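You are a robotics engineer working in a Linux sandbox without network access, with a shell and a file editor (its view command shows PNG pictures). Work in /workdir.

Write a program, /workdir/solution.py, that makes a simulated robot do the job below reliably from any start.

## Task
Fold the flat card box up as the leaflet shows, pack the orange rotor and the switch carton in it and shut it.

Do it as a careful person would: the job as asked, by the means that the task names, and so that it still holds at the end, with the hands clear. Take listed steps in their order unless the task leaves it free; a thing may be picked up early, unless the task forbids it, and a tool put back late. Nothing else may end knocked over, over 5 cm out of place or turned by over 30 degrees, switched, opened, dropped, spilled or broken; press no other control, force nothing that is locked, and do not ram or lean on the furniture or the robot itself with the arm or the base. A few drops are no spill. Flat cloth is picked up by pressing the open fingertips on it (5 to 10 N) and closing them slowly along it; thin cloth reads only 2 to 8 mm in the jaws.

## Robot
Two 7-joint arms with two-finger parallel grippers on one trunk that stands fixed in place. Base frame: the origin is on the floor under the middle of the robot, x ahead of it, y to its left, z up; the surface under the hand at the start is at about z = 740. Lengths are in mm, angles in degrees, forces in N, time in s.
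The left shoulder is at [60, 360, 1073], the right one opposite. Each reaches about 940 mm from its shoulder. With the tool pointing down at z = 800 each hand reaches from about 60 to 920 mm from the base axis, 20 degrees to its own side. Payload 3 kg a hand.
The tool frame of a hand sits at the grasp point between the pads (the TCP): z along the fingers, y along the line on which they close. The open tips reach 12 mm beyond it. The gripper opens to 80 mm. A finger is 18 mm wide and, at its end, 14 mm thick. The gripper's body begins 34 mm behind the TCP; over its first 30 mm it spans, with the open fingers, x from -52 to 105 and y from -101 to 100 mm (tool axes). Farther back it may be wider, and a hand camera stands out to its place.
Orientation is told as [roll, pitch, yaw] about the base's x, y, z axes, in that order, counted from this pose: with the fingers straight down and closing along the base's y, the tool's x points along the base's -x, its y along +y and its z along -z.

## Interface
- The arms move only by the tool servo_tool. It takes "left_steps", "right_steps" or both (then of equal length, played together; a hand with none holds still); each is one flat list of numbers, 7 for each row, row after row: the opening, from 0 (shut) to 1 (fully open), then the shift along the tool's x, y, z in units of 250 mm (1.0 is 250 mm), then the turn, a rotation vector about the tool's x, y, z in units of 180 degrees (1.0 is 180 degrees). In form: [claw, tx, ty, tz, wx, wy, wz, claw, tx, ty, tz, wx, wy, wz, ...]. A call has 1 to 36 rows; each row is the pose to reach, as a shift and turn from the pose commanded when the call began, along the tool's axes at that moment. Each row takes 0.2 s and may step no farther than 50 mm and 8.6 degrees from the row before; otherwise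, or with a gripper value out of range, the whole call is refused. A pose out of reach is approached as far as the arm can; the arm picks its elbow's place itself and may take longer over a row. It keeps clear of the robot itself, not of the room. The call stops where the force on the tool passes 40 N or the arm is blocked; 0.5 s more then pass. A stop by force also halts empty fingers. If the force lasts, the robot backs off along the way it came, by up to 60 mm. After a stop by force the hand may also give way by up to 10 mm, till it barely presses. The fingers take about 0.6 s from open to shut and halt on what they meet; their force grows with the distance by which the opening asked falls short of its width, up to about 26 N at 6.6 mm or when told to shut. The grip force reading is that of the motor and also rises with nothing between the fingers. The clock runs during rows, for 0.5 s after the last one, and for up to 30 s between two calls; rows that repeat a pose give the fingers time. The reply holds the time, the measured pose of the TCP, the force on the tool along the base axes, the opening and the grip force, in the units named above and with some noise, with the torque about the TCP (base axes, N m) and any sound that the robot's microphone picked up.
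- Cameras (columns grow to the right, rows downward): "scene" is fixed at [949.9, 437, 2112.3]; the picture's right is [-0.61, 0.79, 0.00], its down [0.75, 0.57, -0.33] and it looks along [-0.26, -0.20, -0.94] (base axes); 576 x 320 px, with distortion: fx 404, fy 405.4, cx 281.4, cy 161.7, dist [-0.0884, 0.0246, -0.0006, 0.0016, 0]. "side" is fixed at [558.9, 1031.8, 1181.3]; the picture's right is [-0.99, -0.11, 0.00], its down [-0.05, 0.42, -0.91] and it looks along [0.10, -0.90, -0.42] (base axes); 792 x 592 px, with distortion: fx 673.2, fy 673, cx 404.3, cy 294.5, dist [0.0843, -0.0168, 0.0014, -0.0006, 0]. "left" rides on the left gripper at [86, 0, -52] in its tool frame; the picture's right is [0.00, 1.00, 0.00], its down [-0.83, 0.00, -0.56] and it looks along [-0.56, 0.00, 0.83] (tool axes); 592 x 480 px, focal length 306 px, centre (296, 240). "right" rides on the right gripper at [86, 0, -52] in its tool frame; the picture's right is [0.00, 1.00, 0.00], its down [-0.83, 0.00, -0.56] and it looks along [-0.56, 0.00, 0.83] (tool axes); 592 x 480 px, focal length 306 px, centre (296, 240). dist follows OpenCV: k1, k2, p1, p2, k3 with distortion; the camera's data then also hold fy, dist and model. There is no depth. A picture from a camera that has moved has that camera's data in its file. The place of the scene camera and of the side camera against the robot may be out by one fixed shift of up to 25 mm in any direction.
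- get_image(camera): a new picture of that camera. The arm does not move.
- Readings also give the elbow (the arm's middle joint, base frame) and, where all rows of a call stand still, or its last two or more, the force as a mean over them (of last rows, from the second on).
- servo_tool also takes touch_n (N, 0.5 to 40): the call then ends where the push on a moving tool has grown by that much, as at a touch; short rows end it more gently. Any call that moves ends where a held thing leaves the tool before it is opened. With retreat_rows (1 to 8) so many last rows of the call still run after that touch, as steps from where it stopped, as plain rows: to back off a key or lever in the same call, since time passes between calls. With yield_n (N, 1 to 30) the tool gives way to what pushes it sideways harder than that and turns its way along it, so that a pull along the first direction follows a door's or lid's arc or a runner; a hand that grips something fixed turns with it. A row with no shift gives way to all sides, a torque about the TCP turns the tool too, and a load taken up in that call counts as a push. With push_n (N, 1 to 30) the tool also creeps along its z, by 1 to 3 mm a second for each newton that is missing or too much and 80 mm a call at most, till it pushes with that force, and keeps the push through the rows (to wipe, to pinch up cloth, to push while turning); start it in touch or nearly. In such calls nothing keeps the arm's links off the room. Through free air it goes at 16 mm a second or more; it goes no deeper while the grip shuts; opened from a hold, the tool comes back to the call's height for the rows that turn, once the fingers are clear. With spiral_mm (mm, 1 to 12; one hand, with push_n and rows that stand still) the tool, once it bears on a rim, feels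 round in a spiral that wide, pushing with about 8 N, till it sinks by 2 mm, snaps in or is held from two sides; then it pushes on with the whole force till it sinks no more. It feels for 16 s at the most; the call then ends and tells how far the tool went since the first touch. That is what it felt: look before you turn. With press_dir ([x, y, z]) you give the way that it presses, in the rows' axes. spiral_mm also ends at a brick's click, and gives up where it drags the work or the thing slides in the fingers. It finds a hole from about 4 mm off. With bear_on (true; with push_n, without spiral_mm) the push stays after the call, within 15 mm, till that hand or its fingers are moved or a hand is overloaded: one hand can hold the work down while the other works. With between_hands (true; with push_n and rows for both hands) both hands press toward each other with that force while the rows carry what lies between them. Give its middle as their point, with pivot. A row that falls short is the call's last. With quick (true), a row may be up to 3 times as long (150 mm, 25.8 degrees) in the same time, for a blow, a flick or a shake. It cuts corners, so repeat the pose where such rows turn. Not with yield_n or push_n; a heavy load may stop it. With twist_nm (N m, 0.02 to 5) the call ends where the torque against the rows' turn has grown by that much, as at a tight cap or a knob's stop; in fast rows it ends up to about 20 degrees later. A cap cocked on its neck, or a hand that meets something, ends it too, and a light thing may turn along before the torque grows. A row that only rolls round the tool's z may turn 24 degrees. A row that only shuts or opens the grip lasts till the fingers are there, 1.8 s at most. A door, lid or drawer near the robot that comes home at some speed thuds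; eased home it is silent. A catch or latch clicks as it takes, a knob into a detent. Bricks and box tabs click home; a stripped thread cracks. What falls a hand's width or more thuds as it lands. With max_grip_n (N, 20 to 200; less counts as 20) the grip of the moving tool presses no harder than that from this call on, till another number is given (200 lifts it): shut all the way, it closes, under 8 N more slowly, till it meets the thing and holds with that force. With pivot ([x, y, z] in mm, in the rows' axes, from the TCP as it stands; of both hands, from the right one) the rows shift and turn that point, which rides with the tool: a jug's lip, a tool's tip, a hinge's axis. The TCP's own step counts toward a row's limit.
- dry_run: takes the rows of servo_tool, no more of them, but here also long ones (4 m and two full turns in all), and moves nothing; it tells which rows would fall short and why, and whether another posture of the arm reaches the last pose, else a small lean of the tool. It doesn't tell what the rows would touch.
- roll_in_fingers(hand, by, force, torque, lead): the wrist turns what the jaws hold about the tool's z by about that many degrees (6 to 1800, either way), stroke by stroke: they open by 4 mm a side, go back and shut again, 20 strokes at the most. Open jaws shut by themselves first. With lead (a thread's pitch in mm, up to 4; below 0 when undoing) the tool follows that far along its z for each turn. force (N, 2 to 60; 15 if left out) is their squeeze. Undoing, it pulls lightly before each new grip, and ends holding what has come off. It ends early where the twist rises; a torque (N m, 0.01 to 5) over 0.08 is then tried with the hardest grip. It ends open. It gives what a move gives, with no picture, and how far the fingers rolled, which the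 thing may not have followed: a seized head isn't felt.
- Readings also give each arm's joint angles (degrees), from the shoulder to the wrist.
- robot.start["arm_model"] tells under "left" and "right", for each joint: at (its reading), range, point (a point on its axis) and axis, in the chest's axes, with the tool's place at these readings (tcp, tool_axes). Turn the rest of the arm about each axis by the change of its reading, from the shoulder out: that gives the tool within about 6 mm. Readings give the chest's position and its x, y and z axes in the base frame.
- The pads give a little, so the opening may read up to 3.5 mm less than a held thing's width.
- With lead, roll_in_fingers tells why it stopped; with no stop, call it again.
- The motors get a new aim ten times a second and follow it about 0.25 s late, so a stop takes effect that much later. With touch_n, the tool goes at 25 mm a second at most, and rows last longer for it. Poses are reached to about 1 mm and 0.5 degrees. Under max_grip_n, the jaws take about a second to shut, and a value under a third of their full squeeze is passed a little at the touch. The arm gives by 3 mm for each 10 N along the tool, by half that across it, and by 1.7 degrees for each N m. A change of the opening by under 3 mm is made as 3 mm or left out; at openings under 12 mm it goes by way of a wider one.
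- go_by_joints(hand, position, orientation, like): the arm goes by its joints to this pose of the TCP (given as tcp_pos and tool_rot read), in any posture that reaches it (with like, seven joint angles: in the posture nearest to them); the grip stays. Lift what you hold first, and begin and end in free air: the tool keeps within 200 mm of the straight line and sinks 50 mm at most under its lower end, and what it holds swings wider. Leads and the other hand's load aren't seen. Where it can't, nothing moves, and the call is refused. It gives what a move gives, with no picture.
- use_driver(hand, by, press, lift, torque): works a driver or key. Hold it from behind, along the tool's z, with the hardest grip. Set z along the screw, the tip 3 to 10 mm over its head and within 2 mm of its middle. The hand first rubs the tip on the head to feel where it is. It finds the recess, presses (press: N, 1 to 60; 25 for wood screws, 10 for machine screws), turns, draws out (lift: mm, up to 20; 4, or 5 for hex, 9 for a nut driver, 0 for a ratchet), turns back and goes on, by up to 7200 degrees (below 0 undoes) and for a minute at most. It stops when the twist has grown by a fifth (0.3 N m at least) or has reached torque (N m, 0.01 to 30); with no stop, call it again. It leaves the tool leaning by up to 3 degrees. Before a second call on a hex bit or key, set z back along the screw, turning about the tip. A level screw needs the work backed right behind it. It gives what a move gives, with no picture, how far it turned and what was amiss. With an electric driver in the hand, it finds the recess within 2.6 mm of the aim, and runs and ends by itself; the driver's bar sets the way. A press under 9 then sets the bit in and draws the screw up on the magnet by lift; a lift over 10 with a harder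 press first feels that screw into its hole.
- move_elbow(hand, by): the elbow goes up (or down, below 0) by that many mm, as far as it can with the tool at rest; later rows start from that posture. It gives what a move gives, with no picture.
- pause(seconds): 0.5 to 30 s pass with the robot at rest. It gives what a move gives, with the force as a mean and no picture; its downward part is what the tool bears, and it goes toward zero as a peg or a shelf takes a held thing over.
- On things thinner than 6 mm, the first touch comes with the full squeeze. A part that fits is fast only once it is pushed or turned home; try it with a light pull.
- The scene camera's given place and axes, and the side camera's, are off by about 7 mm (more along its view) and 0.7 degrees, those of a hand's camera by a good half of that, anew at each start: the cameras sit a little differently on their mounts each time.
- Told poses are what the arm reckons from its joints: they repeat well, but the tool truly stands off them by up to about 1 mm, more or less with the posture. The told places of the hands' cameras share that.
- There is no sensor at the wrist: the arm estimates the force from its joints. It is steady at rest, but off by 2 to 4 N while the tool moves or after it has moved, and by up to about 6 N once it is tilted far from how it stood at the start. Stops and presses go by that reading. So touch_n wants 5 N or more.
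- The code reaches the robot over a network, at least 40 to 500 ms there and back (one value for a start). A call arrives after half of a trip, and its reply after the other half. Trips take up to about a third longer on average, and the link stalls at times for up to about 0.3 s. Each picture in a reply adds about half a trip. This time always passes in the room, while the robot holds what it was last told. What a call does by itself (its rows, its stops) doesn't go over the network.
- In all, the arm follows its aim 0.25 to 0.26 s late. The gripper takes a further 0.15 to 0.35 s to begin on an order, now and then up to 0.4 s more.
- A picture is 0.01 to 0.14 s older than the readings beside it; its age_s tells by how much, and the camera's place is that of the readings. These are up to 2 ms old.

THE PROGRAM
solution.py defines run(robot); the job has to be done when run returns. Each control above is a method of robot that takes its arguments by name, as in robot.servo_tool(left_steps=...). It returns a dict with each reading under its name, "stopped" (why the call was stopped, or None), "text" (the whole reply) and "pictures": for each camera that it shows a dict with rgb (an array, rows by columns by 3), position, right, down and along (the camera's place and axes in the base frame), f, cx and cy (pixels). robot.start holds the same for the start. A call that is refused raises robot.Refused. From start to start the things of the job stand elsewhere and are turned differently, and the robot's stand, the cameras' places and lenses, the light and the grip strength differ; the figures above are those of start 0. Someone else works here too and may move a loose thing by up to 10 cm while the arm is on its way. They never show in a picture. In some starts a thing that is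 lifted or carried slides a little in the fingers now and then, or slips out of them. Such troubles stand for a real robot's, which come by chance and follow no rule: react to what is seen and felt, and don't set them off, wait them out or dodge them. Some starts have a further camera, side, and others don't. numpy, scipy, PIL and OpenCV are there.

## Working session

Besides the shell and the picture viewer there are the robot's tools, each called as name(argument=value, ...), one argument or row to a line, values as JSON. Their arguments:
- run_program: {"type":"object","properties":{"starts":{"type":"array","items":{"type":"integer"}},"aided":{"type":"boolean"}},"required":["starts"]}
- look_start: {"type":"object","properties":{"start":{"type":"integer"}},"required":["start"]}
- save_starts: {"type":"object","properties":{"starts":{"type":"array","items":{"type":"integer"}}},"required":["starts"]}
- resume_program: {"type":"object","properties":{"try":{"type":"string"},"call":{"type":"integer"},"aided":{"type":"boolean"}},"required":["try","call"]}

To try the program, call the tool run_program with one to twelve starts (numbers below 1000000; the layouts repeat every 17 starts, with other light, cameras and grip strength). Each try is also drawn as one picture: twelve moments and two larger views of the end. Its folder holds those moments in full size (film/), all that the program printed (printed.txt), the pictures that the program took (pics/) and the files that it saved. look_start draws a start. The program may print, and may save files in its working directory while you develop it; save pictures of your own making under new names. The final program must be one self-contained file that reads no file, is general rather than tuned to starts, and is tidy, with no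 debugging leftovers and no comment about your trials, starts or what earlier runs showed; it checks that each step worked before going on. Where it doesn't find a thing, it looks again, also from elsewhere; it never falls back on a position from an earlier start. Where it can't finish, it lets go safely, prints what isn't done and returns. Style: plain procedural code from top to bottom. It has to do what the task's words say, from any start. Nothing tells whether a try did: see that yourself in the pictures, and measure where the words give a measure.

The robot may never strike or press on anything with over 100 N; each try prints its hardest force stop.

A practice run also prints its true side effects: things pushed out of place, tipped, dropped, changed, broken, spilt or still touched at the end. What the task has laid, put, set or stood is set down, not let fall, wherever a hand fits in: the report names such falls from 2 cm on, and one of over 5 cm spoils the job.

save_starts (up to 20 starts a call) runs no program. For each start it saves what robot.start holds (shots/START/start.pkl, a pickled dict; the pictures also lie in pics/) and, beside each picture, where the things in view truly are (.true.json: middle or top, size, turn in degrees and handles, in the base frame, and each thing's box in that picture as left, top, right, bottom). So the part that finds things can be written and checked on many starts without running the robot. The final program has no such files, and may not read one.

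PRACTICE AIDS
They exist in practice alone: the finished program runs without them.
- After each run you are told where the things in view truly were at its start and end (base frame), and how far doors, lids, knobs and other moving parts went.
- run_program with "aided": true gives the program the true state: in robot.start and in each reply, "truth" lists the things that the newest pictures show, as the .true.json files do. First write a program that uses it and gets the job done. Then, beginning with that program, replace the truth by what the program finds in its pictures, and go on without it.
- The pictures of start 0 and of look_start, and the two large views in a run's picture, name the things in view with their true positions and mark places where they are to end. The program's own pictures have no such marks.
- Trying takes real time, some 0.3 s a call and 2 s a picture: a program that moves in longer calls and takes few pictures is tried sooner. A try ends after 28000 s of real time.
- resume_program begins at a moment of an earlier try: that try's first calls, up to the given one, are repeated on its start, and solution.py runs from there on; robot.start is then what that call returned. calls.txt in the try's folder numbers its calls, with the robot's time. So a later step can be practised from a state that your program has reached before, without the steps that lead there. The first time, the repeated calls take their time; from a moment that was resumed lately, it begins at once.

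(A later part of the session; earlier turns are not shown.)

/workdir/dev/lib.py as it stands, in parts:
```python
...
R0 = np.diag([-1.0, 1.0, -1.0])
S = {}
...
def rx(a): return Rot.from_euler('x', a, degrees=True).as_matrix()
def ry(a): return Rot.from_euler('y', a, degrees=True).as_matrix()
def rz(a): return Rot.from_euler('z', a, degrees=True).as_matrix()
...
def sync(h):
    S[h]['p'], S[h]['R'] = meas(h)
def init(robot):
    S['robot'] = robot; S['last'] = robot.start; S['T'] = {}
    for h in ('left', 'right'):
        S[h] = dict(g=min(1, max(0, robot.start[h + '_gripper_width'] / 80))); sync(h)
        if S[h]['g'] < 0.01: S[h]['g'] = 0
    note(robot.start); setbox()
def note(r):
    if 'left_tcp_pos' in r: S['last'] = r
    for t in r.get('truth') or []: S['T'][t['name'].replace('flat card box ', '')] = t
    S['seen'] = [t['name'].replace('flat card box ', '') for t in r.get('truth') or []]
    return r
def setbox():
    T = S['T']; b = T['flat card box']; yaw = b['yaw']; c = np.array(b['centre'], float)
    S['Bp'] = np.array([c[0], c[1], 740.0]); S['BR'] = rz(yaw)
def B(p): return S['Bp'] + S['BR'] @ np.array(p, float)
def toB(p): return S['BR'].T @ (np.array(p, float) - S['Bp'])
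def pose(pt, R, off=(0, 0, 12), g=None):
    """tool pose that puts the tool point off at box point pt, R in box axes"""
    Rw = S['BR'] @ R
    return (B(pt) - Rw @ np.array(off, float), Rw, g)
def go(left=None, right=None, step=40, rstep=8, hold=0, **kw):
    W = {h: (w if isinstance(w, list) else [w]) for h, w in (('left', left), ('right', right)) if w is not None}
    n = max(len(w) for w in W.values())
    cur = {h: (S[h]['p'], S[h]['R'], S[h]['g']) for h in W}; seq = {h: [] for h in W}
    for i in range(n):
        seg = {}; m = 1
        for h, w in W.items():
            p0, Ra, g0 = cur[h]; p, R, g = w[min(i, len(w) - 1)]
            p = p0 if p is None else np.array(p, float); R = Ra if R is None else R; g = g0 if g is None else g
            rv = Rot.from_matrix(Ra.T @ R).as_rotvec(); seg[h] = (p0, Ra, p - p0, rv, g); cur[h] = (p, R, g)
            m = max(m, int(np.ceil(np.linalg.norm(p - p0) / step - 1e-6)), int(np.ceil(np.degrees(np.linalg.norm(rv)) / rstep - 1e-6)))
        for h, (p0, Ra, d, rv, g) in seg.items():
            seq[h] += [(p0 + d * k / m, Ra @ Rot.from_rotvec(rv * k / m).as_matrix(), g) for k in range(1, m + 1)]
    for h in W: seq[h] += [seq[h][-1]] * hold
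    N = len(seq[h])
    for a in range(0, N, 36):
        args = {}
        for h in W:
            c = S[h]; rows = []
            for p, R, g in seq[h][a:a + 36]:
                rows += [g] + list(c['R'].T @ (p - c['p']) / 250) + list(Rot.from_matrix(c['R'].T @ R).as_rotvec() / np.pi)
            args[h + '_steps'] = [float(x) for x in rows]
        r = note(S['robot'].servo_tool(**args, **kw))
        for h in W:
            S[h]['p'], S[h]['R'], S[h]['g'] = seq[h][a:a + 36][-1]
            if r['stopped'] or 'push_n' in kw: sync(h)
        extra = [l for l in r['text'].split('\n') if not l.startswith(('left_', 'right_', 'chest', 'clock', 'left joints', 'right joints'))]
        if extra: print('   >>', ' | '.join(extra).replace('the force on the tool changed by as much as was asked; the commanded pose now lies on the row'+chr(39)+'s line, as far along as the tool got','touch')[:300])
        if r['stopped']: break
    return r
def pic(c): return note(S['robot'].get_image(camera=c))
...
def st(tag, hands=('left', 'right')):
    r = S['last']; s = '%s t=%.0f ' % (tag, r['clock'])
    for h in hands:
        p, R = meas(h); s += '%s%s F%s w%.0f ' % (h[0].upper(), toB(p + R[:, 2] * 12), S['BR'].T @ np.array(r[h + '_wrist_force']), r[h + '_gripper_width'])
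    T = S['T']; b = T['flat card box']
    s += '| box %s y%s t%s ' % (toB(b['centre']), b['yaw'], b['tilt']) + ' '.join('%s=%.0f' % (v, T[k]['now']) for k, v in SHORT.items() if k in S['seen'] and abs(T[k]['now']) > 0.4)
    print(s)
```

```bash
cd /workdir; ls . dev runs; cat dev/lib.py > solution.py; cat >> solution.py <<'E'
def run(robot):
    init(robot)
    RL = rx(-10) @ rz(-90) @ R0
    RR = ry(-2.5) @ rz(90) @ R0
    off=(0,40,12)   # pad edge of the finger on -u
    V=-55
    go(left=pose([-20,50,120],RL,g=1), right=pose([-152,V,120],RR,off,g=1))
    go(left=pose([-20,50,12],RL), right=pose([-152,V,12],RR,off)); st('above')
    go(left=pose([-20,50,-2],RL), step=3, hold=2); st('bear')
    z0=0.2
    go(right=pose([-152,V,z0],RR,off),hold=2,step=4); st('z')
    u=-142
    for i in range(8):
        r=go(right=pose([u,V,z0],RR,off),hold=1,step=4); st('u%d'%u)
        if r['right_wrist_force'][0]<-9: break
        u+=2
    Rr=-u-91.5
    go(right=[pose([-91.5-Rr*np.cos(np.radians(a)),V,z0+53*np.sin(np.radians(a))],RR,off) for a in (3,6,10,15,20,25,30)],hold=2); st('a30')
    pic('side'); pic('left'); st('pic')
    for u in (-115,-105,-93):
        go(right=pose([u,V,30],RR,off),hold=2,step=4); st('u%d'%u)
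    pic('side'); pic('left'); st('pic')
    for u in (-97,-101,-105,-110,-115,-120,-130,-150):
        go(right=pose([u,V,30],RR,off),hold=2,step=4); st('u%d'%u,['right'])
    note(robot.pause(seconds=10)); st('wait',['right'])
E
```

```text
.:
dev
pics
runs
shots
solution.py
start0

dev:
lib.py
m.png
m0.png
m1.png
mont.py
ortho.py
summ.py

runs:
002_start6
003_start0
004_start1
005_start1
006_start1
```

run_program(
  starts=[1],
  aided=true,
)

```text
start 1: the program ran to its end; ended at 58 s after 29 calls; force stops 0; side effects: spares is still touched; picture: runs/007_start1/film.png
truly, at the start (base frame, mm): flat card box middle [599.0, 76.0, 741.0], turned 0.0 degrees; orange rotor middle [602.0, -228.0, 749.0], turned -91.0 degrees; flat card box inside top [599.0, 77.0, 743.0], turned 0.0 degrees; switch carton middle [424.0, -190.0, 749.0], turned -151.0 degrees; flat card box left side middle [481.0, 76.0, 741.0], turned to 0.0 degrees (shut 90.0, open 0.0); flat card box inner wall middle [598.0, -97.0, 741.0], turned to -0.0 degrees (shut 90.0, open 0.0); flat card box left back ear middle [482.0, 189.0, 741.0], turned to 0.0 degrees (shut 90.0, open 0.0); flat card box back wall middle [600.0, 189.0, 741.0], turned to -0.0 degrees (shut 90.0, open 0.0); flat card box wall top middle [599.0, -68.0, 741.0], turned to -0.0 degrees (shut 90.0, open 0.0); flat card box left front ear middle [481.0, -36.0, 741.0], turned to -0.0 degrees (shut 90.0, open 0.0); flat card box front wall middle [599.0, -38.0, 741.0], turned to -0.0 degrees (shut 90.0, open 0.0); flat card box left lid wing middle [493.0, 301.0, 741.0], turned to 0.0 degrees (shut 90.0, open 0.0); flat card box right side middle [717.0, 75.0, 741.0], turned to 0.0 degrees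 (shut 90.0, open 0.0); flat card box lid middle [600.0, 297.0, 741.0], turned to 0.0 degrees (shut 90.0, open 0.0); flat card box right back ear middle [718.0, 188.0, 741.0], turned to 0.0 degrees (shut 90.0, open 0.0); flat card box right front ear middle [717.0, -38.0, 741.0], turned to -0.0 degrees (shut 90.0, open 0.0)
truly, at the end (base frame, mm): flat card box middle [608.0, 83.0, 741.0], turned 5.0 degrees; orange rotor middle [602.0, -228.0, 749.0], turned -91.0 degrees; flat card box inside top [608.0, 85.0, 743.0], turned 5.0 degrees; switch carton middle [424.0, -190.0, 749.0], turned -151.0 degrees; flat card box left side middle [491.0, 72.0, 742.0], turned to 0.2 degrees (shut 90.0, open 0.0); flat card box back wall middle [598.0, 196.0, 742.0], turned to 0.0 degrees (shut 90.0, open 0.0); flat card box left front ear middle [501.0, -40.0, 742.0], turned to 0.0 degrees (shut 90.0, open 0.0); flat card box left back ear middle [480.0, 184.0, 742.0], turned to 0.0 degrees (shut 90.0, open 0.0); flat card box front wall middle [619.0, -30.0, 742.0], turned to -0.0 degrees (shut 90.0, open 0.0); flat card box right side middle [726.0, 94.0, 742.0], turned to 0.0 degrees (shut 90.0, open 0.0); flat card box right back ear middle [715.0, 206.0, 742.0], turned to 0.0 degrees (shut 90.0, open 0.0); flat card box wall top middle [621.0, -60.0, 742.0], turned to -0.0 degrees (shut 90.0, open 0.0); flat card box lid middle [588.0, 303.0, 742.0], turned to -0.0 degrees (shut 90.0, open 0.0); flat card box inner wall middle [624.0, -89.0, 742.0], turned to -0.0 degrees (shut 90.0, open 0.0); flat card box left lid wing middle [480.0, 297.0, 742.0], turned to 0.0 degrees (shut 90.0, open 0.0); flat card box right front ear middle [736.0, -18.0, 742.0], turned to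 0.0 degrees (shut 90.0, open 0.0)
truly, parts that move: flat card box left side turns from 90 (shut) to 0 (open) degrees: 0 at the start, 0 to 0.2 on the way, 0.2 at the end; flat card box inner wall turns from 90 (shut) to 0 (open) degrees: -0 at the start, -0 to -0 on the way, -0 at the end; flat card box left back ear turns from 90 (shut) to 0 (open) degrees: 0 at the start, 0 to 0 on the way, 0 at the end; flat card box back wall turns from 90 (shut) to 0 (open) degrees: -0 at the start, -0 to -0 on the way, 0 at the end; flat card box wall top turns from 90 (shut) to 0 (open) degrees: -0 at the start, -0 to -0 on the way, -0 at the end; flat card box left front ear turns from 90 (shut) to 0 (open) degrees: -0 at the start, -0 to -0 on the way, 0 at the end; flat card box front wall turns from 90 (shut) to 0 (open) degrees: -0 at the start, -0 to -0 on the way, -0 at the end; flat card box left lid wing turns from 90 (shut) to 0 (open) degrees: 0 at the start, 0 to 0 on the way, 0 at the end
 w80 | box [0. 0. 1.] y0.0 t0 
u-142 t=11 L[-18.3  49.6   5. ] F[-1.7  2.9 14.3] w80 R[-103.5  -55.5    2.5] F[-2.5 -0.7  2.7] w80 | box [1. 0. 1.] y0.0 t0 
u-140 t=13 L[-17.9  49.7   5.1] F[ 0.2  2.9 14.1] w80 R[-102.7  -56.     2.2] F[-3.7 -1.2  2.8] w80 | box [2. 0. 1.] y0.0 t0 
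u-138 t=14 L[-17.1  49.8   5. ] F[ 1.8  2.7 13.3] w80 R[-101.5  -55.6    2.1] F[-6.6 -2.5  3.7] w80 | box [3. 0. 1.] y0.0 t0 
u-136 t=16 L[-16.7  50.1   5. ] F[ 2.9  2.5 13.4] w80 R[-99.1 -55.9   2. ] F[-6.3 -2.8  3. ] w80 | box [4. 1. 1.] y1.0 t0 
u-134 t=17 L[-16.4  50.5   5. ] F[ 4.5  2.3 13.4] w80 R[-97.4 -55.8   1.9] F[-6.4 -3.1  2.8] w80 | box [5. 2. 1.] y2.0 t0 
u-132 t=18 L[-16.1  50.8   5. ] F[ 5.2  3.8 13.3] w80 R[-94.8 -56.3   2.1] F[-4.4 -3.4  2. ] w80 | box [7. 4. 1.] y3.0 t0 
u-130 t=20 L[-16.   50.9   5. ] F[ 5.5  3.9 13.4] w80 R[-94.5 -56.2   2. ] F[-7.2 -4.8  3.1] w80 | box [7. 4. 1.] y3.0 t0 
u-128 t=21 L[-15.8  50.9   4.9] F[ 6.4  4.5 13.4] w80 R[-91.9 -55.8   2. ] F[-7.2 -5.3  4. ] w80 | box [9. 6. 1.] y4.0 t0 
a30 t=24 L[-16.   50.9   4.9] F[ 3.8  4.5 13.3] w80 R[-82.1 -55.1  28.7] F[1.2 1.5 0. ] w80 | box [10.  8.  1.] y5.0 t0 
pic t=24 L[-16.   50.9   4.9] F[ 3.8  4.5 13.3] w80 R[-82.1 -55.1  28.7] F[1.2 1.5 0. ] w80 | box [10.  8.  1.] y5.0 t0 
u-115 t=27 L[-16.2  50.7   4.9] F[ 3.3  4.3 13.5] w80 R[-75.5 -54.5  31.9] F[ 0.9 -0.3 -0.5] w80 | box [10.  8.  1.] y5.0 t0 
u-105 t=29 L[-16.3  50.6   4.9] F[ 3.   4.2 13.5] w80 R[-65.1 -54.6  32.4] F[ 0.1  0.6 -0.9] w80 | box [10.  8.  1.] y5.0 t0 
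u-93 t=31 L[-16.5  50.6   5. ] F[ 2.9  4.  13.6] w80 R[-53.2 -55.2  32.1] F[ 0.2 -0.8  0.6] w80 | box [10.  8.  1.] y5.0 t0 
pic t=31 L[-16.5  50.6   5. ] F[ 2.9  4.  13.6] w80 R[-53.2 -55.2  32.1] F[ 0.2 -0.8  0.6] w80 | box [10.  8.  1.] y5.0 t0 
u-97 t=34 R[-57.3 -54.8  32.3] F[-0.1 -1.  -0.2] w80 | box [10.  7.  1.] y5.0 t0 
u-101 t=36 R[-61.3 -55.1  32.2] F[ 0.3 -0.8 -0.7] w80 | box [10.  7.  1.] y5.0 t0 
u-105 t=37 R[-65.6 -54.5  32.3] F[ 1.2  0.1 -0.5] w80 | box [10.  7.  1.] y5.0 t0 
u-110 t=39 R[-70.  -55.4  32.3] F[ 0.8  0.1 -0.3] w80 | box [9. 7. 1.] y5.0 t0 
u-115 t=41 R[-75.3 -54.5  32.6] F[ 0.9 -0.4 -0.1] w80 | box [9. 7. 1.] y5.0 t0 
u-120 t=43 R[-80.4 -55.2  32.5] F[ 1.  -0.3  0.1] w80 | box [9. 7. 1.] y5.0 t0 
u-130 t=45 R[-89.9 -55.4  32. ] F[ 0.8 -0.1  0.3] w80 | box [9. 7. 1.] y5.0 t0 
u-150 t=47 R[-110.   -55.2   31.6] F[ 1.   0.3 -0.1] w80 | box [9. 7. 1.] y5.0 t0 
wait t=58 R[-110.   -55.3   31.6] F[ 1.   0.3 -0.1] w80 | box [9. 7. 1.] y5.0 t0
```

```bash
cd /workdir; ls runs/007_start1/pics/*.png | tail -4; python3 - <<'E'
from PIL import Image
import numpy as np
def br(im,g=0.45): return Image.fromarray((255*(np.array(im.convert('RGB'))/255.)**g).astype('u1'))
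a=br(Image.open('/workdir/runs/003_start0/pics/010_side.png').crop((290,110,440,260)).resize((600,600),Image.LANCZOS))
b=br(Image.open('/workdir/shots/3/pics/000_right.png').crop((100,310,200,410)).resize((600,600),Image.LANCZOS))
m=Image.new('RGB',(1200,600));m.paste(a,(0,0));m.paste(b,(600,0));m.save('/workdir/dev/m.png')
E
```

```text
runs/007_start1/pics/018_side.png
runs/007_start1/pics/019_left.png
runs/007_start1/pics/024_side.png
runs/007_start1/pics/025_left.png
```

View /workdir/dev/m.png

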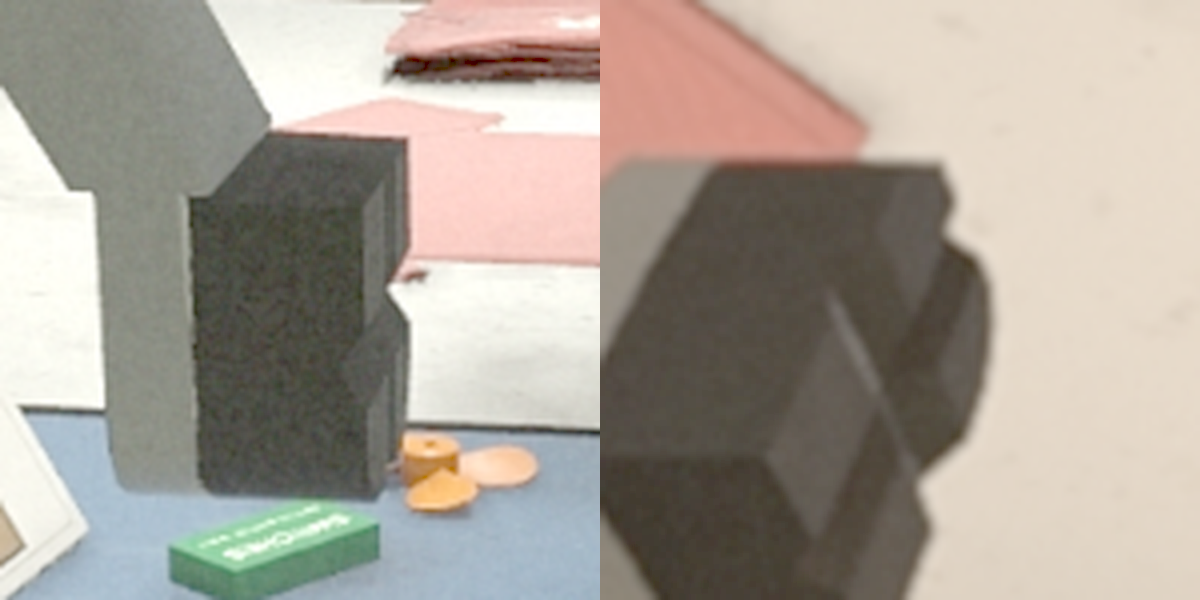

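```bash
cd /workdir; python3 - <<'E'
s=open('dev/lib.py').read()
s=s.replace("""    T = S['T']; b = T['flat card box']; yaw = b['yaw']; c = np.array(b['centre'], float)
""","""    T = S['T']; b = T['flat card box']; yaw = b['yaw']; c = np.array(b['centre'], float)
    ref = {'left side': (-91.5, 0), 'right side': (91.5, 0), 'front wall': (0, -86.5), 'back wall': (0, 86.5)}
    A = [(0, 0)] + [v for k, v in ref.items() if k in S['seen']]; Q = [c[:2]] + [T[k]['pivot'][:2] for k in ref if k in S['seen']]
    if len(A) >= 4:
        A = np.array(A, float); Q = np.array(Q, float); a = A - A.mean(0); q = Q - Q.mean(0)
        y = np.degrees(np.arctan2((a[:, 0] * q[:, 1] - a[:, 1] * q[:, 0]).sum(), (a * q).sum())); yaw = (y + yaw) / 2
        c = Q.mean(0) - rz(yaw)[:2, :2] @ A.mean(0)
""")
s+='''
def log(*a):
    with open('log.txt','a') as f: print(*a,file=f)
def F(h): return S['BR'].T @ np.array(S['last'][h + '_wrist_force'])
def ang(k): return S['T'][k]['now']
'''
s=s.replace("    print(s)\n","    log(s)\n").replace("if extra: print(","if extra: log(")
open('dev/lib.py','w').write(s)
E
cat dev/lib.py > solution.py; cat >> solution.py <<'E'
def run(robot):
    init(robot)
    RL = ry(12) @ rz(180) @ R0
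    go(left=pose([50,60,150],rz(-90)@R0,g=0), right=pose([-152,-60,120],R0,g=0))
    go(left=pose([50,0,120],ry(12)@rz(-175)@R0))
    go(left=pose([50,0,20],RL))
    VAR=[('x0',R0,(-9,0,12),0,0),('x+5',ry(5)@R0,(-9,0,12),0,0),('x-4',ry(-4)@R0,(-9,0,12),0,1.2),
         ('y0',rz(90)@R0,(0,-14,12),0,0),('y+3',ry(3)@rz(90)@R0,(0,-14,12),0,0),('y-2',ry(-2)@rz(90)@R0,(0,-14,12),0,1),
         ('pad50',ry(-4)@rz(90)@R0,(0,25,12),50/80,1),('corner',rz(45)@R0,(-9,-14,12),0,0)]
    for name,RR,off,g,dz in VAR:
        setbox()
        go(left=pose([50,0,8],RL), right=pose([-156,0,30],RR,off,g=g))
        go(left=pose([50,0,-3.5],RL), right=pose([-156,0,dz-0.7],RR,off),step=6,hold=2); st(name+' down')
        u=-141
        for i in range(5):
            r=go(right=pose([u,0,dz-0.5],RR,off),hold=1,step=5)
            if F('right')[0]<-9: break
            u+=2.5
        st(name+' u%.0f'%u)
        Rr=-u-91.5
        for aa in ((2,4,6,8),(11,14,17,20)):
            go(right=[pose([-91.5-Rr*np.cos(np.radians(a)),0,dz+53*np.sin(np.radians(a))],RR,off) for a in aa],hold=1); st(name+' a%d'%aa[-1])
        go(right=pose([-160,0,30],RR,off)); st(name+' rel')
        go(left=pose([50,0,8],RL))
E
```

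```text
(no output)
```

run_program(
  starts=[1],
  aided=true,
)

```text
start 1: the program ran to its end; ended at 145 s after 87 calls; force stops 6, the hardest at 55 N; side effects: none; picture: runs/008_start1/film.png
truly, at the start (base frame, mm): flat card box middle [599.0, 76.0, 741.0], turned 0.0 degrees; orange rotor middle [602.0, -228.0, 749.0], turned -91.0 degrees; flat card box inside top [599.0, 77.0, 743.0], turned 0.0 degrees; switch carton middle [424.0, -190.0, 749.0], turned -151.0 degrees; flat card box left side middle [481.0, 76.0, 741.0], turned to 0.0 degrees (shut 90.0, open 0.0); flat card box inner wall middle [598.0, -97.0, 741.0], turned to -0.0 degrees (shut 90.0, open 0.0); flat card box left back ear middle [482.0, 189.0, 741.0], turned to 0.0 degrees (shut 90.0, open 0.0); flat card box back wall middle [600.0, 189.0, 741.0], turned to -0.0 degrees (shut 90.0, open 0.0); flat card box wall top middle [599.0, -68.0, 741.0], turned to -0.0 degrees (shut 90.0, open 0.0); flat card box left front ear middle [481.0, -36.0, 741.0], turned to -0.0 degrees (shut 90.0, open 0.0); flat card box front wall middle [599.0, -38.0, 741.0], turned to -0.0 degrees (shut 90.0, open 0.0); flat card box left lid wing middle [493.0, 301.0, 741.0], turned to 0.0 degrees (shut 90.0, open 0.0); flat card box right side middle [717.0, 75.0, 741.0], turned to 0.0 degrees (shut 90.0, open 0.0); flat card box lid middle [600.0, 297.0, 741.0], turned to 0.0 degrees (shut 90.0, open 0.0); flat card box right back ear middle [718.0, 188.0, 741.0], turned to 0.0 degrees (shut 90.0, open 0.0); flat card box right front ear middle [717.0, -38.0, 741.0], turned to -0.0 degrees (shut 90.0, open 0.0)
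truly, at the end (base frame, mm): flat card box middle [665.0, 81.0, 742.0], turned 5.0 degrees; orange rotor middle [602.0, -228.0, 749.0], turned -91.0 degrees; flat card box inside top [665.0, 83.0, 743.0], turned 5.0 degrees; switch carton middle [424.0, -190.0, 749.0], turned -151.0 degrees; flat card box left side middle [547.0, 72.0, 742.0], turned to 1.1 degrees (shut 90.0, open 0.0); flat card box right side middle [783.0, 91.0, 742.0], turned to 0.9 degrees (shut 90.0, open 0.0); flat card box front wall middle [674.0, -32.0, 742.0], turned to 0.0 degrees (shut 90.0, open 0.0); flat card box back wall middle [656.0, 194.0, 741.0], turned to -0.0 degrees (shut 90.0, open 0.0); flat card box left back ear middle [538.0, 184.0, 742.0], turned to 0.0 degrees (shut 90.0, open 0.0); flat card box right front ear middle [792.0, -22.0, 742.0], turned to 0.0 degrees (shut 90.0, open 0.0); flat card box right back ear middle [773.0, 203.0, 742.0], turned to 0.0 degrees (shut 90.0, open 0.0); flat card box left front ear middle [556.0, -41.0, 742.0], turned to 0.2 degrees (shut 90.0, open 0.0); flat card box wall top middle [676.0, -62.0, 742.0], turned to 0.0 degrees (shut 90.0, open 0.0); flat card box inner wall middle [679.0, -91.0, 742.0], turned to 0.0 degrees (shut 90.0, open 0.0); flat card box lid middle [647.0, 302.0, 741.0], turned to 0.0 degrees (shut 90.0, open 0.0); flat card box left lid wing middle [539.0, 296.0, 742.0], turned to 0.0 degrees (shut 90.0, open 0.0)
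truly, parts that move: flat card box left side turns from 90 (shut) to 0 (open) degrees: 0 at the start, 0 to 11.6 on the way, 1.1 at the end; flat card box inner wall turns from 90 (shut) to 0 (open) degrees: -0 at the start, -0 to -0 on the way, 0 at the end; flat card box left back ear turns from 90 (shut) to 0 (open) degrees: 0 at the start, 0 to 0 on the way, 0 at the end; flat card box back wall turns from 90 (shut) to 0 (open) degrees: -0 at the start, -0 to 0.4 on the way, -0 at the end; flat card box wall top turns from 90 (shut) to 0 (open) degrees: -0 at the start, -0 to -0 on the way, 0 at the end; flat card box left front ear turns from 90 (shut) to 0 (open) degrees: -0 at the start, -0 to 0.2 on the way, 0.2 at the end; flat card box front wall turns from 90 (shut) to 0 (open) degrees: -0 at the start, -0 to 0.2 on the way, 0 at the end; flat card box left lid wing turns from 90 (shut) to 0 (open) degrees: 0 at the start, 0 to 0 on the way, 0 at the end
```

```bash
cd /workdir; cat $(ls -d runs/* | tail -1)/log.txt | sed 's/ w0 / /g; s/  */ /g'
```

```text
x0 down t=12 L[51.1 -0.5 5.2] F[-5.6 6.1 18.4] R[-166.2 -0.1 0.3] F[0.7 0.5 1.2] | box [ 0.6 -0.6 1. ] y0.0 t0 
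x0 u-136 t=17 L[53.7 -0.7 5.3] F[ 2.9 2.1 14.8] R[-149.4 0.6 0. ] F[-9.1 -0.9 4.3] | box [ 3.6 -0.6 1. ] y-1.0 t0 
x0 a8 t=19 L[54. -0.8 5.2] F[ 3.2 2. 14.8] R[-148.9 0.1 6. ] F[-5.5 -0.5 -2.3] | box [ 4.6 -0.6 1. ] y0.0 t0 Ls=5
x0 a20 t=21 L[54.3 -0.9 5.2] F[ 3.1 2.6 15.1] R[-142.7 -0.2 18.2] F[ 0.9 -1. 0. ] | box [ 4.6 -0.6 1. ] y0.0 t0 Ls=1
x0 rel t=22 L[54.2 -0.9 5.2] F[ 4. 2.3 13.7] R[-169.5 -0.5 30.7] F[ 0.7 -0.1 0.4] | box [ 4.6 -0.6 1. ] y0.0 t0 Ls=1
x+5 down t=28 L[51.2 -0.4 5.1] F[-6.9 4.2 19. ] R[-165.9 0.1 0.8] F[ 1.2 -0.8 2.4] | box [ 0.6 -0.2 1. ] y0.0 t0 Ls=1
 >> right hand out of reach, approached as far as the arm can: row 3 (row 3: the arm would meet the other arm; short by 6.0 mm and 0.0 degrees)
x+5 u-128 t=35 L[51.5 -0.5 5.1] F[-6.1 4. 18.6] R[-159.9 -0.3 1.1] F[ 0. -1.3 2. ] | box [ 1.6 -0.2 1. ] y-1.0 t0 Ls=1
 >> right hand out of reach, approached as far as the arm can: row 1 (row 1: the arm would meet the other arm; short by 3.0 mm and 0.0 degrees)
x+5 a8 t=36 L[51.5 -0.5 5.1] F[-6. 3.9 18.5] R[-159.9 -0.3 1.1] F[ 0. -1.2 2.1] | box [ 1.6 -0.2 1. ] y-1.0 t0 Ls=1
 >> right hand out of reach, approached as far as the arm can: row 2 (row 2: the arm would meet the other arm; short by 6.0 mm and 0.0 degrees)
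x+5 a20 t=37 L[51.6 -0.5 5.1] F[-5.8 3.8 18.5] R[-159.9 -0.3 1.1] F[ 0. -1.2 2. ] | box [ 1.6 -0.2 1. ] y-1.0 t0 Ls=1
x+5 rel t=38 L[51.6 -0.5 5.1] F[-5.7 3.6 18. ] R[-193.7 -0.9 11.8] F[ 0.8 -0.5 -0.2] | box [ 1.6 -0.2 1. ] y-1.0 t0 Ls=1
 >> stops so far: 1, the hardest at 49 N | stopped in row 6 (right hand): the force on the tool passed its limit at 49 N (the readings are from after the stop); the commanded pose is now the measured one
x-4 down t=43 L[52.3 -0.3 5.4] F[1.1 2.7 4.5] R[-188.9 -0.3 0.7] F[ 0.3 -1. 4.4] | box [ 1.6 -0.8 1. ] y-1.0 t0 Ls=1
 >> stops so far: 2, the hardest at 49 N | stopped in row 5 (right hand): the force on the tool passed its limit at 40 N (the readings are from after the stop); the commanded pose is now the measured one
 >> stops so far: 2, the hardest at 49 N
 >> stops so far: 2, the hardest at 49 N
 >> stops so far: 2, the hardest at 49 N
 >> stops so far: 2, the hardest at 49 N
x-4 u-128 t=51 L[51.7 -0.9 5.6] F[0.1 1.3 2.8] R[-140.9 0.8 1. ] F[-1.9 1.1 3.2] | box [12.6 0.4 2. ] y1.0 t0 
 >> stops so far: 2, the hardest at 49 N
x-4 a8 t=53 L[51.7 -0.9 5.6] F[-0.1 1.7 2.6] R[-137.6 0.9 7.7] F[ 0.6 -0.6 -2. ] | box [16.6 0.4 2. ] y1.0 t0 
 >> stops so far: 2, the hardest at 49 N
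x-4 a20 t=55 L[51.7 -0.9 5.5] F[-0.2 1.7 2.6] R[-136.1 1.3 18.8] F[ 1.2 0. -1.7] | box [16.6 0.4 2. ] y1.0 t0 
 >> stops so far: 2, the hardest at 49 N
x-4 rel t=56 L[52. -0.9 5.6] F[0.4 0.9 2.8] R[-168.8 0.6 29.8] F[ 1.7 0. -0.5] | box [16.6 0.4 2. ] y1.0 t0 
 >> stops so far: 2, the hardest at 49 N
 >> stops so far: 2, the hardest at 49 N
 >> stops so far: 2, the hardest at 49 N
y0 down t=64 L[50.4 -1.1 5.2] F[-7. 3.6 18.5] R[-170.7 1.6 0.1] F[ 1.3 -1.1 1.9] | box [ 1.2 -0.4 1. ] y1.0 t0 
 >> stops so far: 2, the hardest at 49 N
 >> stops so far: 2, the hardest at 49 N
 >> stops so far: 2, the hardest at 49 N
y0 u-136 t=68 L[52.4 -1.5 5.1] F[ 0.6 4.4 16.3] R[-155.1 1.3 0.2] F[-9.9 0.7 5.6] | box [ 3.2 -0.5 1. ] y1.0 t0 
 >> stops so far: 2, the hardest at 49 N
y0 a8 t=70 L[53.2 -1.5 5.3] F[ 2.6 3. 15.9] R[-152.4 1. 5.7] F[-4.2 0.2 -1.2] | box [ 5.2 -0.5 1. ] y1.0 t0 Ls=6
 >> stops so far: 2, the hardest at 49 N
y0 a20 t=72 L[53.4 -1.5 5.8] F[ 2.6 3.2 17.3] R[-150.9 1. 15.7] F[-4.3 -0. -3. ] | box [ 5.2 -0.5 3. ] y1.0 t1 Ls=12 Rs=1
 >> stops so far: 3, the hardest at 49 N | stopped in row 1 (left hand): the force on the tool passed its limit at 44 N (the readings are from after the stop); the commanded pose is now the measured one
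y0 rel t=74 L[52.5 -1.7 6.3] F[-1.8 1.5 1.3] w1 R[-154.4 1.4 18.5] F[0. 1.5 1.6] | box [ 4.2 -0.5 2. ] y1.0 t0 Rs=1
 >> stops so far: 3, the hardest at 49 N
 >> stops so far: 3, the hardest at 49 N
 >> stops so far: 3, the hardest at 49 N
y+3 down t=79 L[52.7 -1.1 5.6] F[0.1 2. 0.6] R[-168.9 -1.6 0.9] F[-0.1 -2.3 5. ] | box [ 0.4 -0.4 2. ] y1.0 t0 Rs=1
 >> stops so far: 3, the hardest at 49 N
 >> stops so far: 3, the hardest at 49 N
 >> stops so far: 3, the hardest at 49 N
 >> stops so far: 3, the hardest at 49 N
 >> stops so far: 3, the hardest at 49 N
y+3 u-128 t=87 L[52.6 -1.1 5.7] F[-0.7 1.4 1. ] R[-152.9 -0.9 0.9] F[-4.7 -0.6 7.4] | box [5.4 0.5 2. ] y1.0 t0 Rs=1
 >> right hand out of reach, approached as far as the arm can: row 1 (row 1: the arm would meet the other arm; short by 3.0 mm and 0.0 degrees) | stops so far: 3, the hardest at 49 N
y+3 a8 t=88 L[52.6 -1.1 5.7] F[-0.7 1.4 1. ] R[-152.9 -0.9 0.9] F[-4.7 -0.6 7.3] | box [5.4 0.5 2. ] y1.0 t0 Rs=1
 >> right hand out of reach, approached as far as the arm can: row 2 (row 2: the arm would meet the other arm; short by 6.0 mm and 0.0 degrees) | stops so far: 3, the hardest at 49 N
y+3 a20 t=89 L[52.6 -1.1 5.7] F[-0.7 1.4 1. ] R[-152.9 -0.9 0.9] F[-4.7 -0.6 7.4] | box [5.4 0.5 2. ] y1.0 t0 Rs=1
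 >> stops so far: 3, the hardest at 49 N
y+3 rel t=91 L[52.8 -1. 5.6] F[-0.6 0.6 1.9] R[-184.8 -1.4 10.8] F[ 1.1 0.6 -0.8] | box [6.4 0.5 2. ] y2.0 t0 Rs=1
 >> stops so far: 3, the hardest at 49 N
 >> stops so far: 3, the hardest at 49 N
 >> stops so far: 4, the hardest at 51 N | stopped in row 6 (right hand): the force on the tool passed its limit at 51 N (the readings are from after the stop); the commanded pose is now the measured one
y-2 down t=95 L[53.6 -1.3 6.8] F[ 0.9 -0.9 0.5] R[-179.9 -1. 0.4] F[1.5 1.1 0. ] | box [ 0.4 -0. 2. ] y2.0 t0 Rs=1
 >> stops so far: 4, the hardest at 51 N
 >> stops so far: 4, the hardest at 51 N
 >> stops so far: 4, the hardest at 51 N
 >> stops so far: 4, the hardest at 51 N
 >> stops so far: 4, the hardest at 51 N
y-2 u-128 t=103 L[53.5 -1.6 6.9] F[0.7 0.2 0.7] R[-145.6 0.3 0.9] F[-3.7 -0.8 3.6] | box [13.5 1.6 2. ] y3.0 t0 Rs=1
 >> stops so far: 4, the hardest at 51 N
y-2 a8 t=105 L[53.5 -1.5 6.8] F[0.3 0.1 0.7] R[-142.5 0.3 8.1] F[ 1.7 -0.7 0.4] | box [17.5 2.5 2. ] y3.0 t0 Rs=1
 >> stops so far: 4, the hardest at 51 N
y-2 a20 t=107 L[53.5 -1.5 6.8] F[0.3 0.2 0.7] R[-140.7 0.5 18.5] F[ 2.4 -0.3 -0.4] | box [17.5 2.5 2. ] y3.0 t0 Rs=1
 >> stops so far: 4, the hardest at 51 N
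y-2 rel t=108 L[53.8 -1.5 6.7] F[0.3 0.8 0.6] R[-174. -0.4 28.9] F[ 1.3 -0.2 -1.4] | box [17.5 2.5 2. ] y3.0 t0 Rs=1
 >> stops so far: 4, the hardest at 51 N
 >> stops so far: 4, the hardest at 51 N
 >> stops so far: 4, the hardest at 51 N
pad50 down t=114 L[50.7 -0.7 5.1] F[-3.2 4.7 17.2] R[-132.1 0.6 3.3] F[-0.8 -0.1 1.7] w50 | box [ 1.4 -0.9 1. ] y3.0 t0 Rs=1
 >> right hand out of reach, approached as far as the arm can: row 3 (row 3: the arm would meet the other arm; short by 4.0 mm and 0.0 degrees) | stops so far: 4, the hardest at 51 N
 >> stops so far: 4, the hardest at 51 N
 >> stops so far: 4, the hardest at 51 N
 >> stops so far: 4, the hardest at 51 N
 >> stops so far: 4, the hardest at 51 N
pad50 u-128 t=121 L[50.9 -0.7 5.1] F[-2.6 4.5 17.2] R[-124.4 0.3 3.4] F[ 2.4 -0.1 2.6] w50 | box [ 1.4 -0.9 1. ] y3.0 t0 Rs=1
 >> right hand out of reach, approached as far as the arm can: row 1 (row 1: the arm would meet the other arm; short by 3.0 mm and 0.0 degrees) | stops so far: 4, the hardest at 51 N
pad50 a8 t=122 L[50.9 -0.7 5.1] F[-2.5 4.5 17.1] R[-124.5 0.3 3.4] F[ 2.3 -0.1 2.6] w50 | box [ 1.4 -0.9 1. ] y3.0 t0 Rs=1
 >> right hand out of reach, approached as far as the arm can: row 2 (row 2: the arm would meet the other arm; short by 6.0 mm and 0.0 degrees) | stops so far: 4, the hardest at 51 N
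pad50 a20 t=123 L[51. -0.7 5.1] F[-2.4 4.4 17. ] R[-124.5 0.3 3.3] F[ 2.3 -0.1 2.6] w50 | box [ 1.4 -0.9 1. ] y3.0 t0 Rs=1
 >> stops so far: 4, the hardest at 51 N
pad50 rel t=124 L[51. -0.7 5.1] F[-2. 4.1 16.2] R[-158.6 -0.3 12.6] F[ 2.9 0.3 -0.1] w50 | box [ 1.4 -0.9 1. ] y3.0 t0 Rs=1
 >> stops so far: 4, the hardest at 51 N
 >> stops so far: 4, the hardest at 51 N
 >> stops so far: 5, the hardest at 55 N | stopped in row 7 (right hand): the force on the tool passed its limit at 55 N (the readings are from after the stop); the commanded pose is now the measured one
corner down t=130 L[51.6 0.8 5.6] F[-0.5 1.4 6.3] R[-194.3 4.6 0.2] F[ 2.7 -0.1 0.2] | box [ 1. -0.3 1. ] y3.0 t0 Rs=1
 >> stops so far: 5, the hardest at 55 N
 >> stops so far: 5, the hardest at 55 N
 >> stops so far: 5, the hardest at 55 N
 >> stops so far: 5, the hardest at 55 N
 >> stops so far: 6, the hardest at 55 N | stopped in row 2 (right hand): the force on the tool passed its limit at 40 N (the readings are from after the stop); the commanded pose is now the measured one
corner u-128 t=139 L[51.1 -0.1 5.6] F[0.4 0.4 2.2] R[-148.9 2.6 0.3] F[ 2.2 -0.5 0.8] | box [12.1 1.1 1. ] y4.0 t0 Rs=1
 >> stops so far: 6, the hardest at 55 N
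corner a8 t=141 L[51.1 -0.1 5.6] F[0.8 0.3 1.2] R[-144.8 3.9 7.4] F[ 1.2 0.5 -0.2] | box [16.1 1.9 2. ] y5.0 t0 Ls=1 Rs=1
 >> right hand out of reach, approached as far as the arm can: row 2 (row 2: the arm would meet the other arm; short by 5.0 mm and 0.0 degrees) | stops so far: 6, the hardest at 55 N
corner a20 t=143 L[51.1 -0.1 5.6] F[0.9 0.3 1.3] R[-144.8 3.9 7.3] F[ 1.1 0.5 -0.2] | box [16.1 1.9 2. ] y5.0 t0 Ls=1 Rs=1
 >> stops so far: 6, the hardest at 55 N
corner rel t=144 L[51. -0.1 5.7] F[0.2 1.2 1.6] R[-179. 4.6 19.6] F[-0.2 -0.5 0.2] | box [16.1 1.9 2. ] y5.0 t0 Ls=1 Rs=1
 >> stops so far: 6, the hardest at 55 N
```

```bash
cd /workdir; python3 - <<'E'
s=open('dev/lib.py').read()
s=s.replace("""            if r['stopped'] or 'push_n' in kw: sync(h)
""","""            if r['stopped'] or 'push_n' in kw or h + ' hand out of reach' in r['text']: sync(h)
""")
s=s.replace("'left joints', 'right joints'))]","'left joints', 'right joints', 'stops so far'))]")
s=s.replace("if r['stopped']: break","if r['stopped'] or 'out of reach' in r['text']: break")
s=s.replace("'touch')[:300])","'touch').replace(' hand out of reach, approached as far as the arm can','').replace('(the readings are from after the stop); the commanded pose is now the measured one','')[:160])")
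s=s.replace("s += '%s%s F%s w%.0f ' % (h[0].upper(), toB(p + R[:, 2] * 12), S['BR'].T @ np.array(r[h + '_wrist_force']), r[h + '_gripper_width'])",
"s += '%s %.0f %.0f %.1f F %.1f %.1f %.1f%s ' % (h[0].upper(), *toB(p + R[:, 2] * 12), *F(h), ' w%.0f' % r[h + '_gripper_width'] if r[h + '_gripper_width'] > 1 else '')")
s=s.replace("s += '| box %s y%s t%s ' % (toB(b['centre']), b['yaw'], b['tilt'])","s += '| %.0f %.0f y%.0f%s ' % (*toB(b['centre'])[:2], b['yaw'], ' t%.0f' % b['tilt'] if b['tilt'] else '')")
s=s.replace("abs(T[k]['now']) > 0.4","abs(T[k]['now']) > 1.4")
s+='''
def dry(left=None, right=None):
    args = {}
    for h, w in (('left', left), ('right', right)):
        if w is None: continue
        c = S[h]; rows = []
        for p, R, g in w:
            rows += [c['g'] if g is None else g] + list(c['R'].T @ (p - c['p']) / 250) + list(Rot.from_matrix(c['R'].T @ R).as_rotvec() / np.pi)
        args[h + '_steps'] = [float(x) for x in rows]
    return S['robot'].dry_run(**args)
'''
open('dev/lib.py','w').write(s)
E
cat dev/lib.py > solution.py; cat >> solution.py <<'E'
import re
def run(robot):
    init(robot)
    first=True
    for yl,yr,ts in ((-90,90,(0,10,20,25)),(90,-90,(25,35,40)),(-90,-90,(20,)),(0,0,(0,15))):
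        go(left=pose([0,200,200],rz(yl)@R0,g=0), right=pose([0,-200,200],rz(yr)@R0,g=0))
        for t in ts:
            out=[]
            for du in (0,70,150):
                RL=rx(-t)@rz(yl)@R0; RR=rx(t if yl!=yr or yl==0 else 38)@rz(yr)@R0
                ds=list(range(300,-61,-12))
                r=dry([pose([0,d/2,10],RL) for d in ds],[pose([-du,-d/2,10],RR) for d in ds])
                if first: log(r['text'][:700], list(r.keys())); first=False
                m=[int(x) for x in re.findall(r'rows? (\d+)',r['text'])]
                out.append(ds[min(m)-1] if m else None)
            log(yl,yr,t,out)
        go(left=pose([0,200,200],R0,g=0), right=pose([0,-200,200],R0,g=0))
E
```

```text
(no output)
```

run_program(
  starts=[1],
  aided=true,
)

```text
start 1: the program ran to its end; ended at 37 s after 38 calls; force stops 0; side effects: none; picture: runs/009_start1/film.png
truly, at the start (base frame, mm): flat card box middle [599.0, 76.0, 741.0], turned 0.0 degrees; orange rotor middle [602.0, -228.0, 749.0], turned -91.0 degrees; flat card box inside top [599.0, 77.0, 743.0], turned 0.0 degrees; switch carton middle [424.0, -190.0, 749.0], turned -151.0 degrees; flat card box left side middle [481.0, 76.0, 741.0], turned to 0.0 degrees (shut 90.0, open 0.0); flat card box inner wall middle [598.0, -97.0, 741.0], turned to -0.0 degrees (shut 90.0, open 0.0); flat card box left back ear middle [482.0, 189.0, 741.0], turned to 0.0 degrees (shut 90.0, open 0.0); flat card box back wall middle [600.0, 189.0, 741.0], turned to -0.0 degrees (shut 90.0, open 0.0); flat card box wall top middle [599.0, -68.0, 741.0], turned to -0.0 degrees (shut 90.0, open 0.0); flat card box left front ear middle [481.0, -36.0, 741.0], turned to -0.0 degrees (shut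 90.0, open 0.0); flat card box front wall middle [599.0, -38.0, 741.0], turned to -0.0 degrees (shut 90.0, open 0.0); flat card box left lid wing middle [493.0, 301.0, 741.0], turned to 0.0 degrees (shut 90.0, open 0.0); flat card box right side middle [717.0, 75.0, 741.0], turned to 0.0 degrees (shut 90.0, open 0.0); flat card box lid middle [600.0, 297.0, 741.0], turned to 0.0 degrees (shut 90.0, open 0.0); flat card box right back ear middle [718.0, 188.0, 741.0], turned to 0.0 degrees (shut 90.0, open 0.0); flat card box right front ear middle [717.0, -38.0, 741.0], turned to -0.0 degrees (shut 90.0, open 0.0)
truly, at the end (base frame, mm): flat card box middle [599.0, 76.0, 741.0], turned 0.0 degrees; orange rotor middle [602.0, -228.0, 749.0], turned -91.0 degrees; flat card box inside top [599.0, 77.0, 743.0], turned 0.0 degrees; switch carton middle [424.0, -190.0, 749.0], turned -151.0 degrees; flat card box lid middle [600.0, 297.0, 741.0], turned to 0.0 degrees (shut 90.0, open 0.0); flat card box inner wall middle [598.0, -97.0, 741.0], turned to -0.0 degrees (shut 90.0, open 0.0); flat card box wall top middle [599.0, -68.0, 741.0], turned to -0.0 degrees (shut 90.0, open 0.0); flat card box back wall middle [600.0, 189.0, 741.0], turned to -0.0 degrees (shut 90.0, open 0.0); flat card box front wall middle [599.0, -38.0, 741.0], turned to -0.0 degrees (shut 90.0, open 0.0); flat card box left lid wing middle [493.0, 301.0, 741.0], turned to 0.0 degrees (shut 90.0, open 0.0); flat card box right lid wing middle [708.0, 300.0, 741.0], turned to 0.0 degrees (shut 90.0, open 0.0); flat card box lid flap middle [601.0, 400.0, 741.0], turned to 0.0 degrees (shut 90.0, open 0.0); flat card box left back ear middle [482.0, 189.0, 741.0], turned to 0.0 degrees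 (shut 90.0, open 0.0); flat card box right back ear middle [718.0, 188.0, 741.0], turned to 0.0 degrees (shut 90.0, open 0.0); flat card box right front ear middle [717.0, -38.0, 741.0], turned to -0.0 degrees (shut 90.0, open 0.0); flat card box left front ear middle [481.0, -36.0, 741.0], turned to -0.0 degrees (shut 90.0, open 0.0)
truly, parts that move: flat card box left side turns from 90 (shut) to 0 (open) degrees: 0 at the start, 0 to 0 on the way, 0 at the end; flat card box inner wall turns from 90 (shut) to 0 (open) degrees: -0 at the start, -0 to -0 on the way, -0 at the end; flat card box left back ear turns from 90 (shut) to 0 (open) degrees: 0 at the start, 0 to 0 on the way, 0 at the end; flat card box back wall turns from 90 (shut) to 0 (open) degrees: -0 at the start, -0 to -0 on the way, -0 at the end; flat card box wall top turns from 90 (shut) to 0 (open) degrees: -0 at the start, -0 to -0 on the way, -0 at the end; flat card box left front ear turns from 90 (shut) to 0 (open) degrees: -0 at the start, -0 to -0 on the way, -0 at the end; flat card box front wall turns from 90 (shut) to 0 (open) degrees: -0 at the start, -0 to -0 on the way, -0 at the end; flat card box left lid wing turns from 90 (shut) to 0 (open) degrees: 0 at the start, 0 to 0 on the way, 0 at the end
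```

```bash
cd /workdir; cat > dev/L <<'E'
#!/bin/bash
d=$(ls -d /workdir/runs/* | tail -1); echo $d; cat $d/log.txt | sed 's/  */ /g; s/-0\.0/0/g'
E
chmod +x dev/L; dev/L
```

```text
/workdir/runs/009_start1
every row is in reach ['stopped', 'text', 'every row is in reach', 'truth', 'pictures']
-90 90 0 [None, None, None]
-90 90 10 [None, None, None]
-90 90 20 [None, -60, None]
-90 90 25 [None, None, None]
90 -90 25 [None, None, None]
90 -90 35 [None, None, None]
90 -90 40 [None, None, None]
-90 -90 20 [None, None, None]
0 0 0 [None, None, None]
0 0 15 [None, None, None]
```

```bash
cd /workdir; cat dev/lib.py > solution.py; cat >> solution.py <<'E'
import re
def run(robot):
    init(robot)
    first=True
    for yl,yr,ts in ((-90,90,(0,10,20,25)),(90,-90,(25,35,40)),(0,0,(0,15))):
        go(left=pose([0,200,200],rz(yl)@R0,g=0), right=pose([0,-300,200],rz(yr)@R0,g=0))
        for t in ts:
            out=[]
            RL=rx(-t)@rz(yl)@R0; RR=rx(t)@rz(yr)@R0
            go(left=pose([0,0,20],RL))
            for du in (-150,-70,0,70,150):
                ds=list(range(280,-61,-10))
                r=dry(None,[pose([du,-d,20],RR) for d in ds])
                m=[int(x) for x in re.findall(r'rows? (\d+)',r['text'])]
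                if first and m: log(r['text'][:500]); first=False
                out.append(ds[min(m)-1] if m else None)
            log(yl,yr,t,out)
        go(left=pose([0,200,200],R0,g=0), right=pose([0,-300,200],R0,g=0))
E
```

```text
(no output)
```

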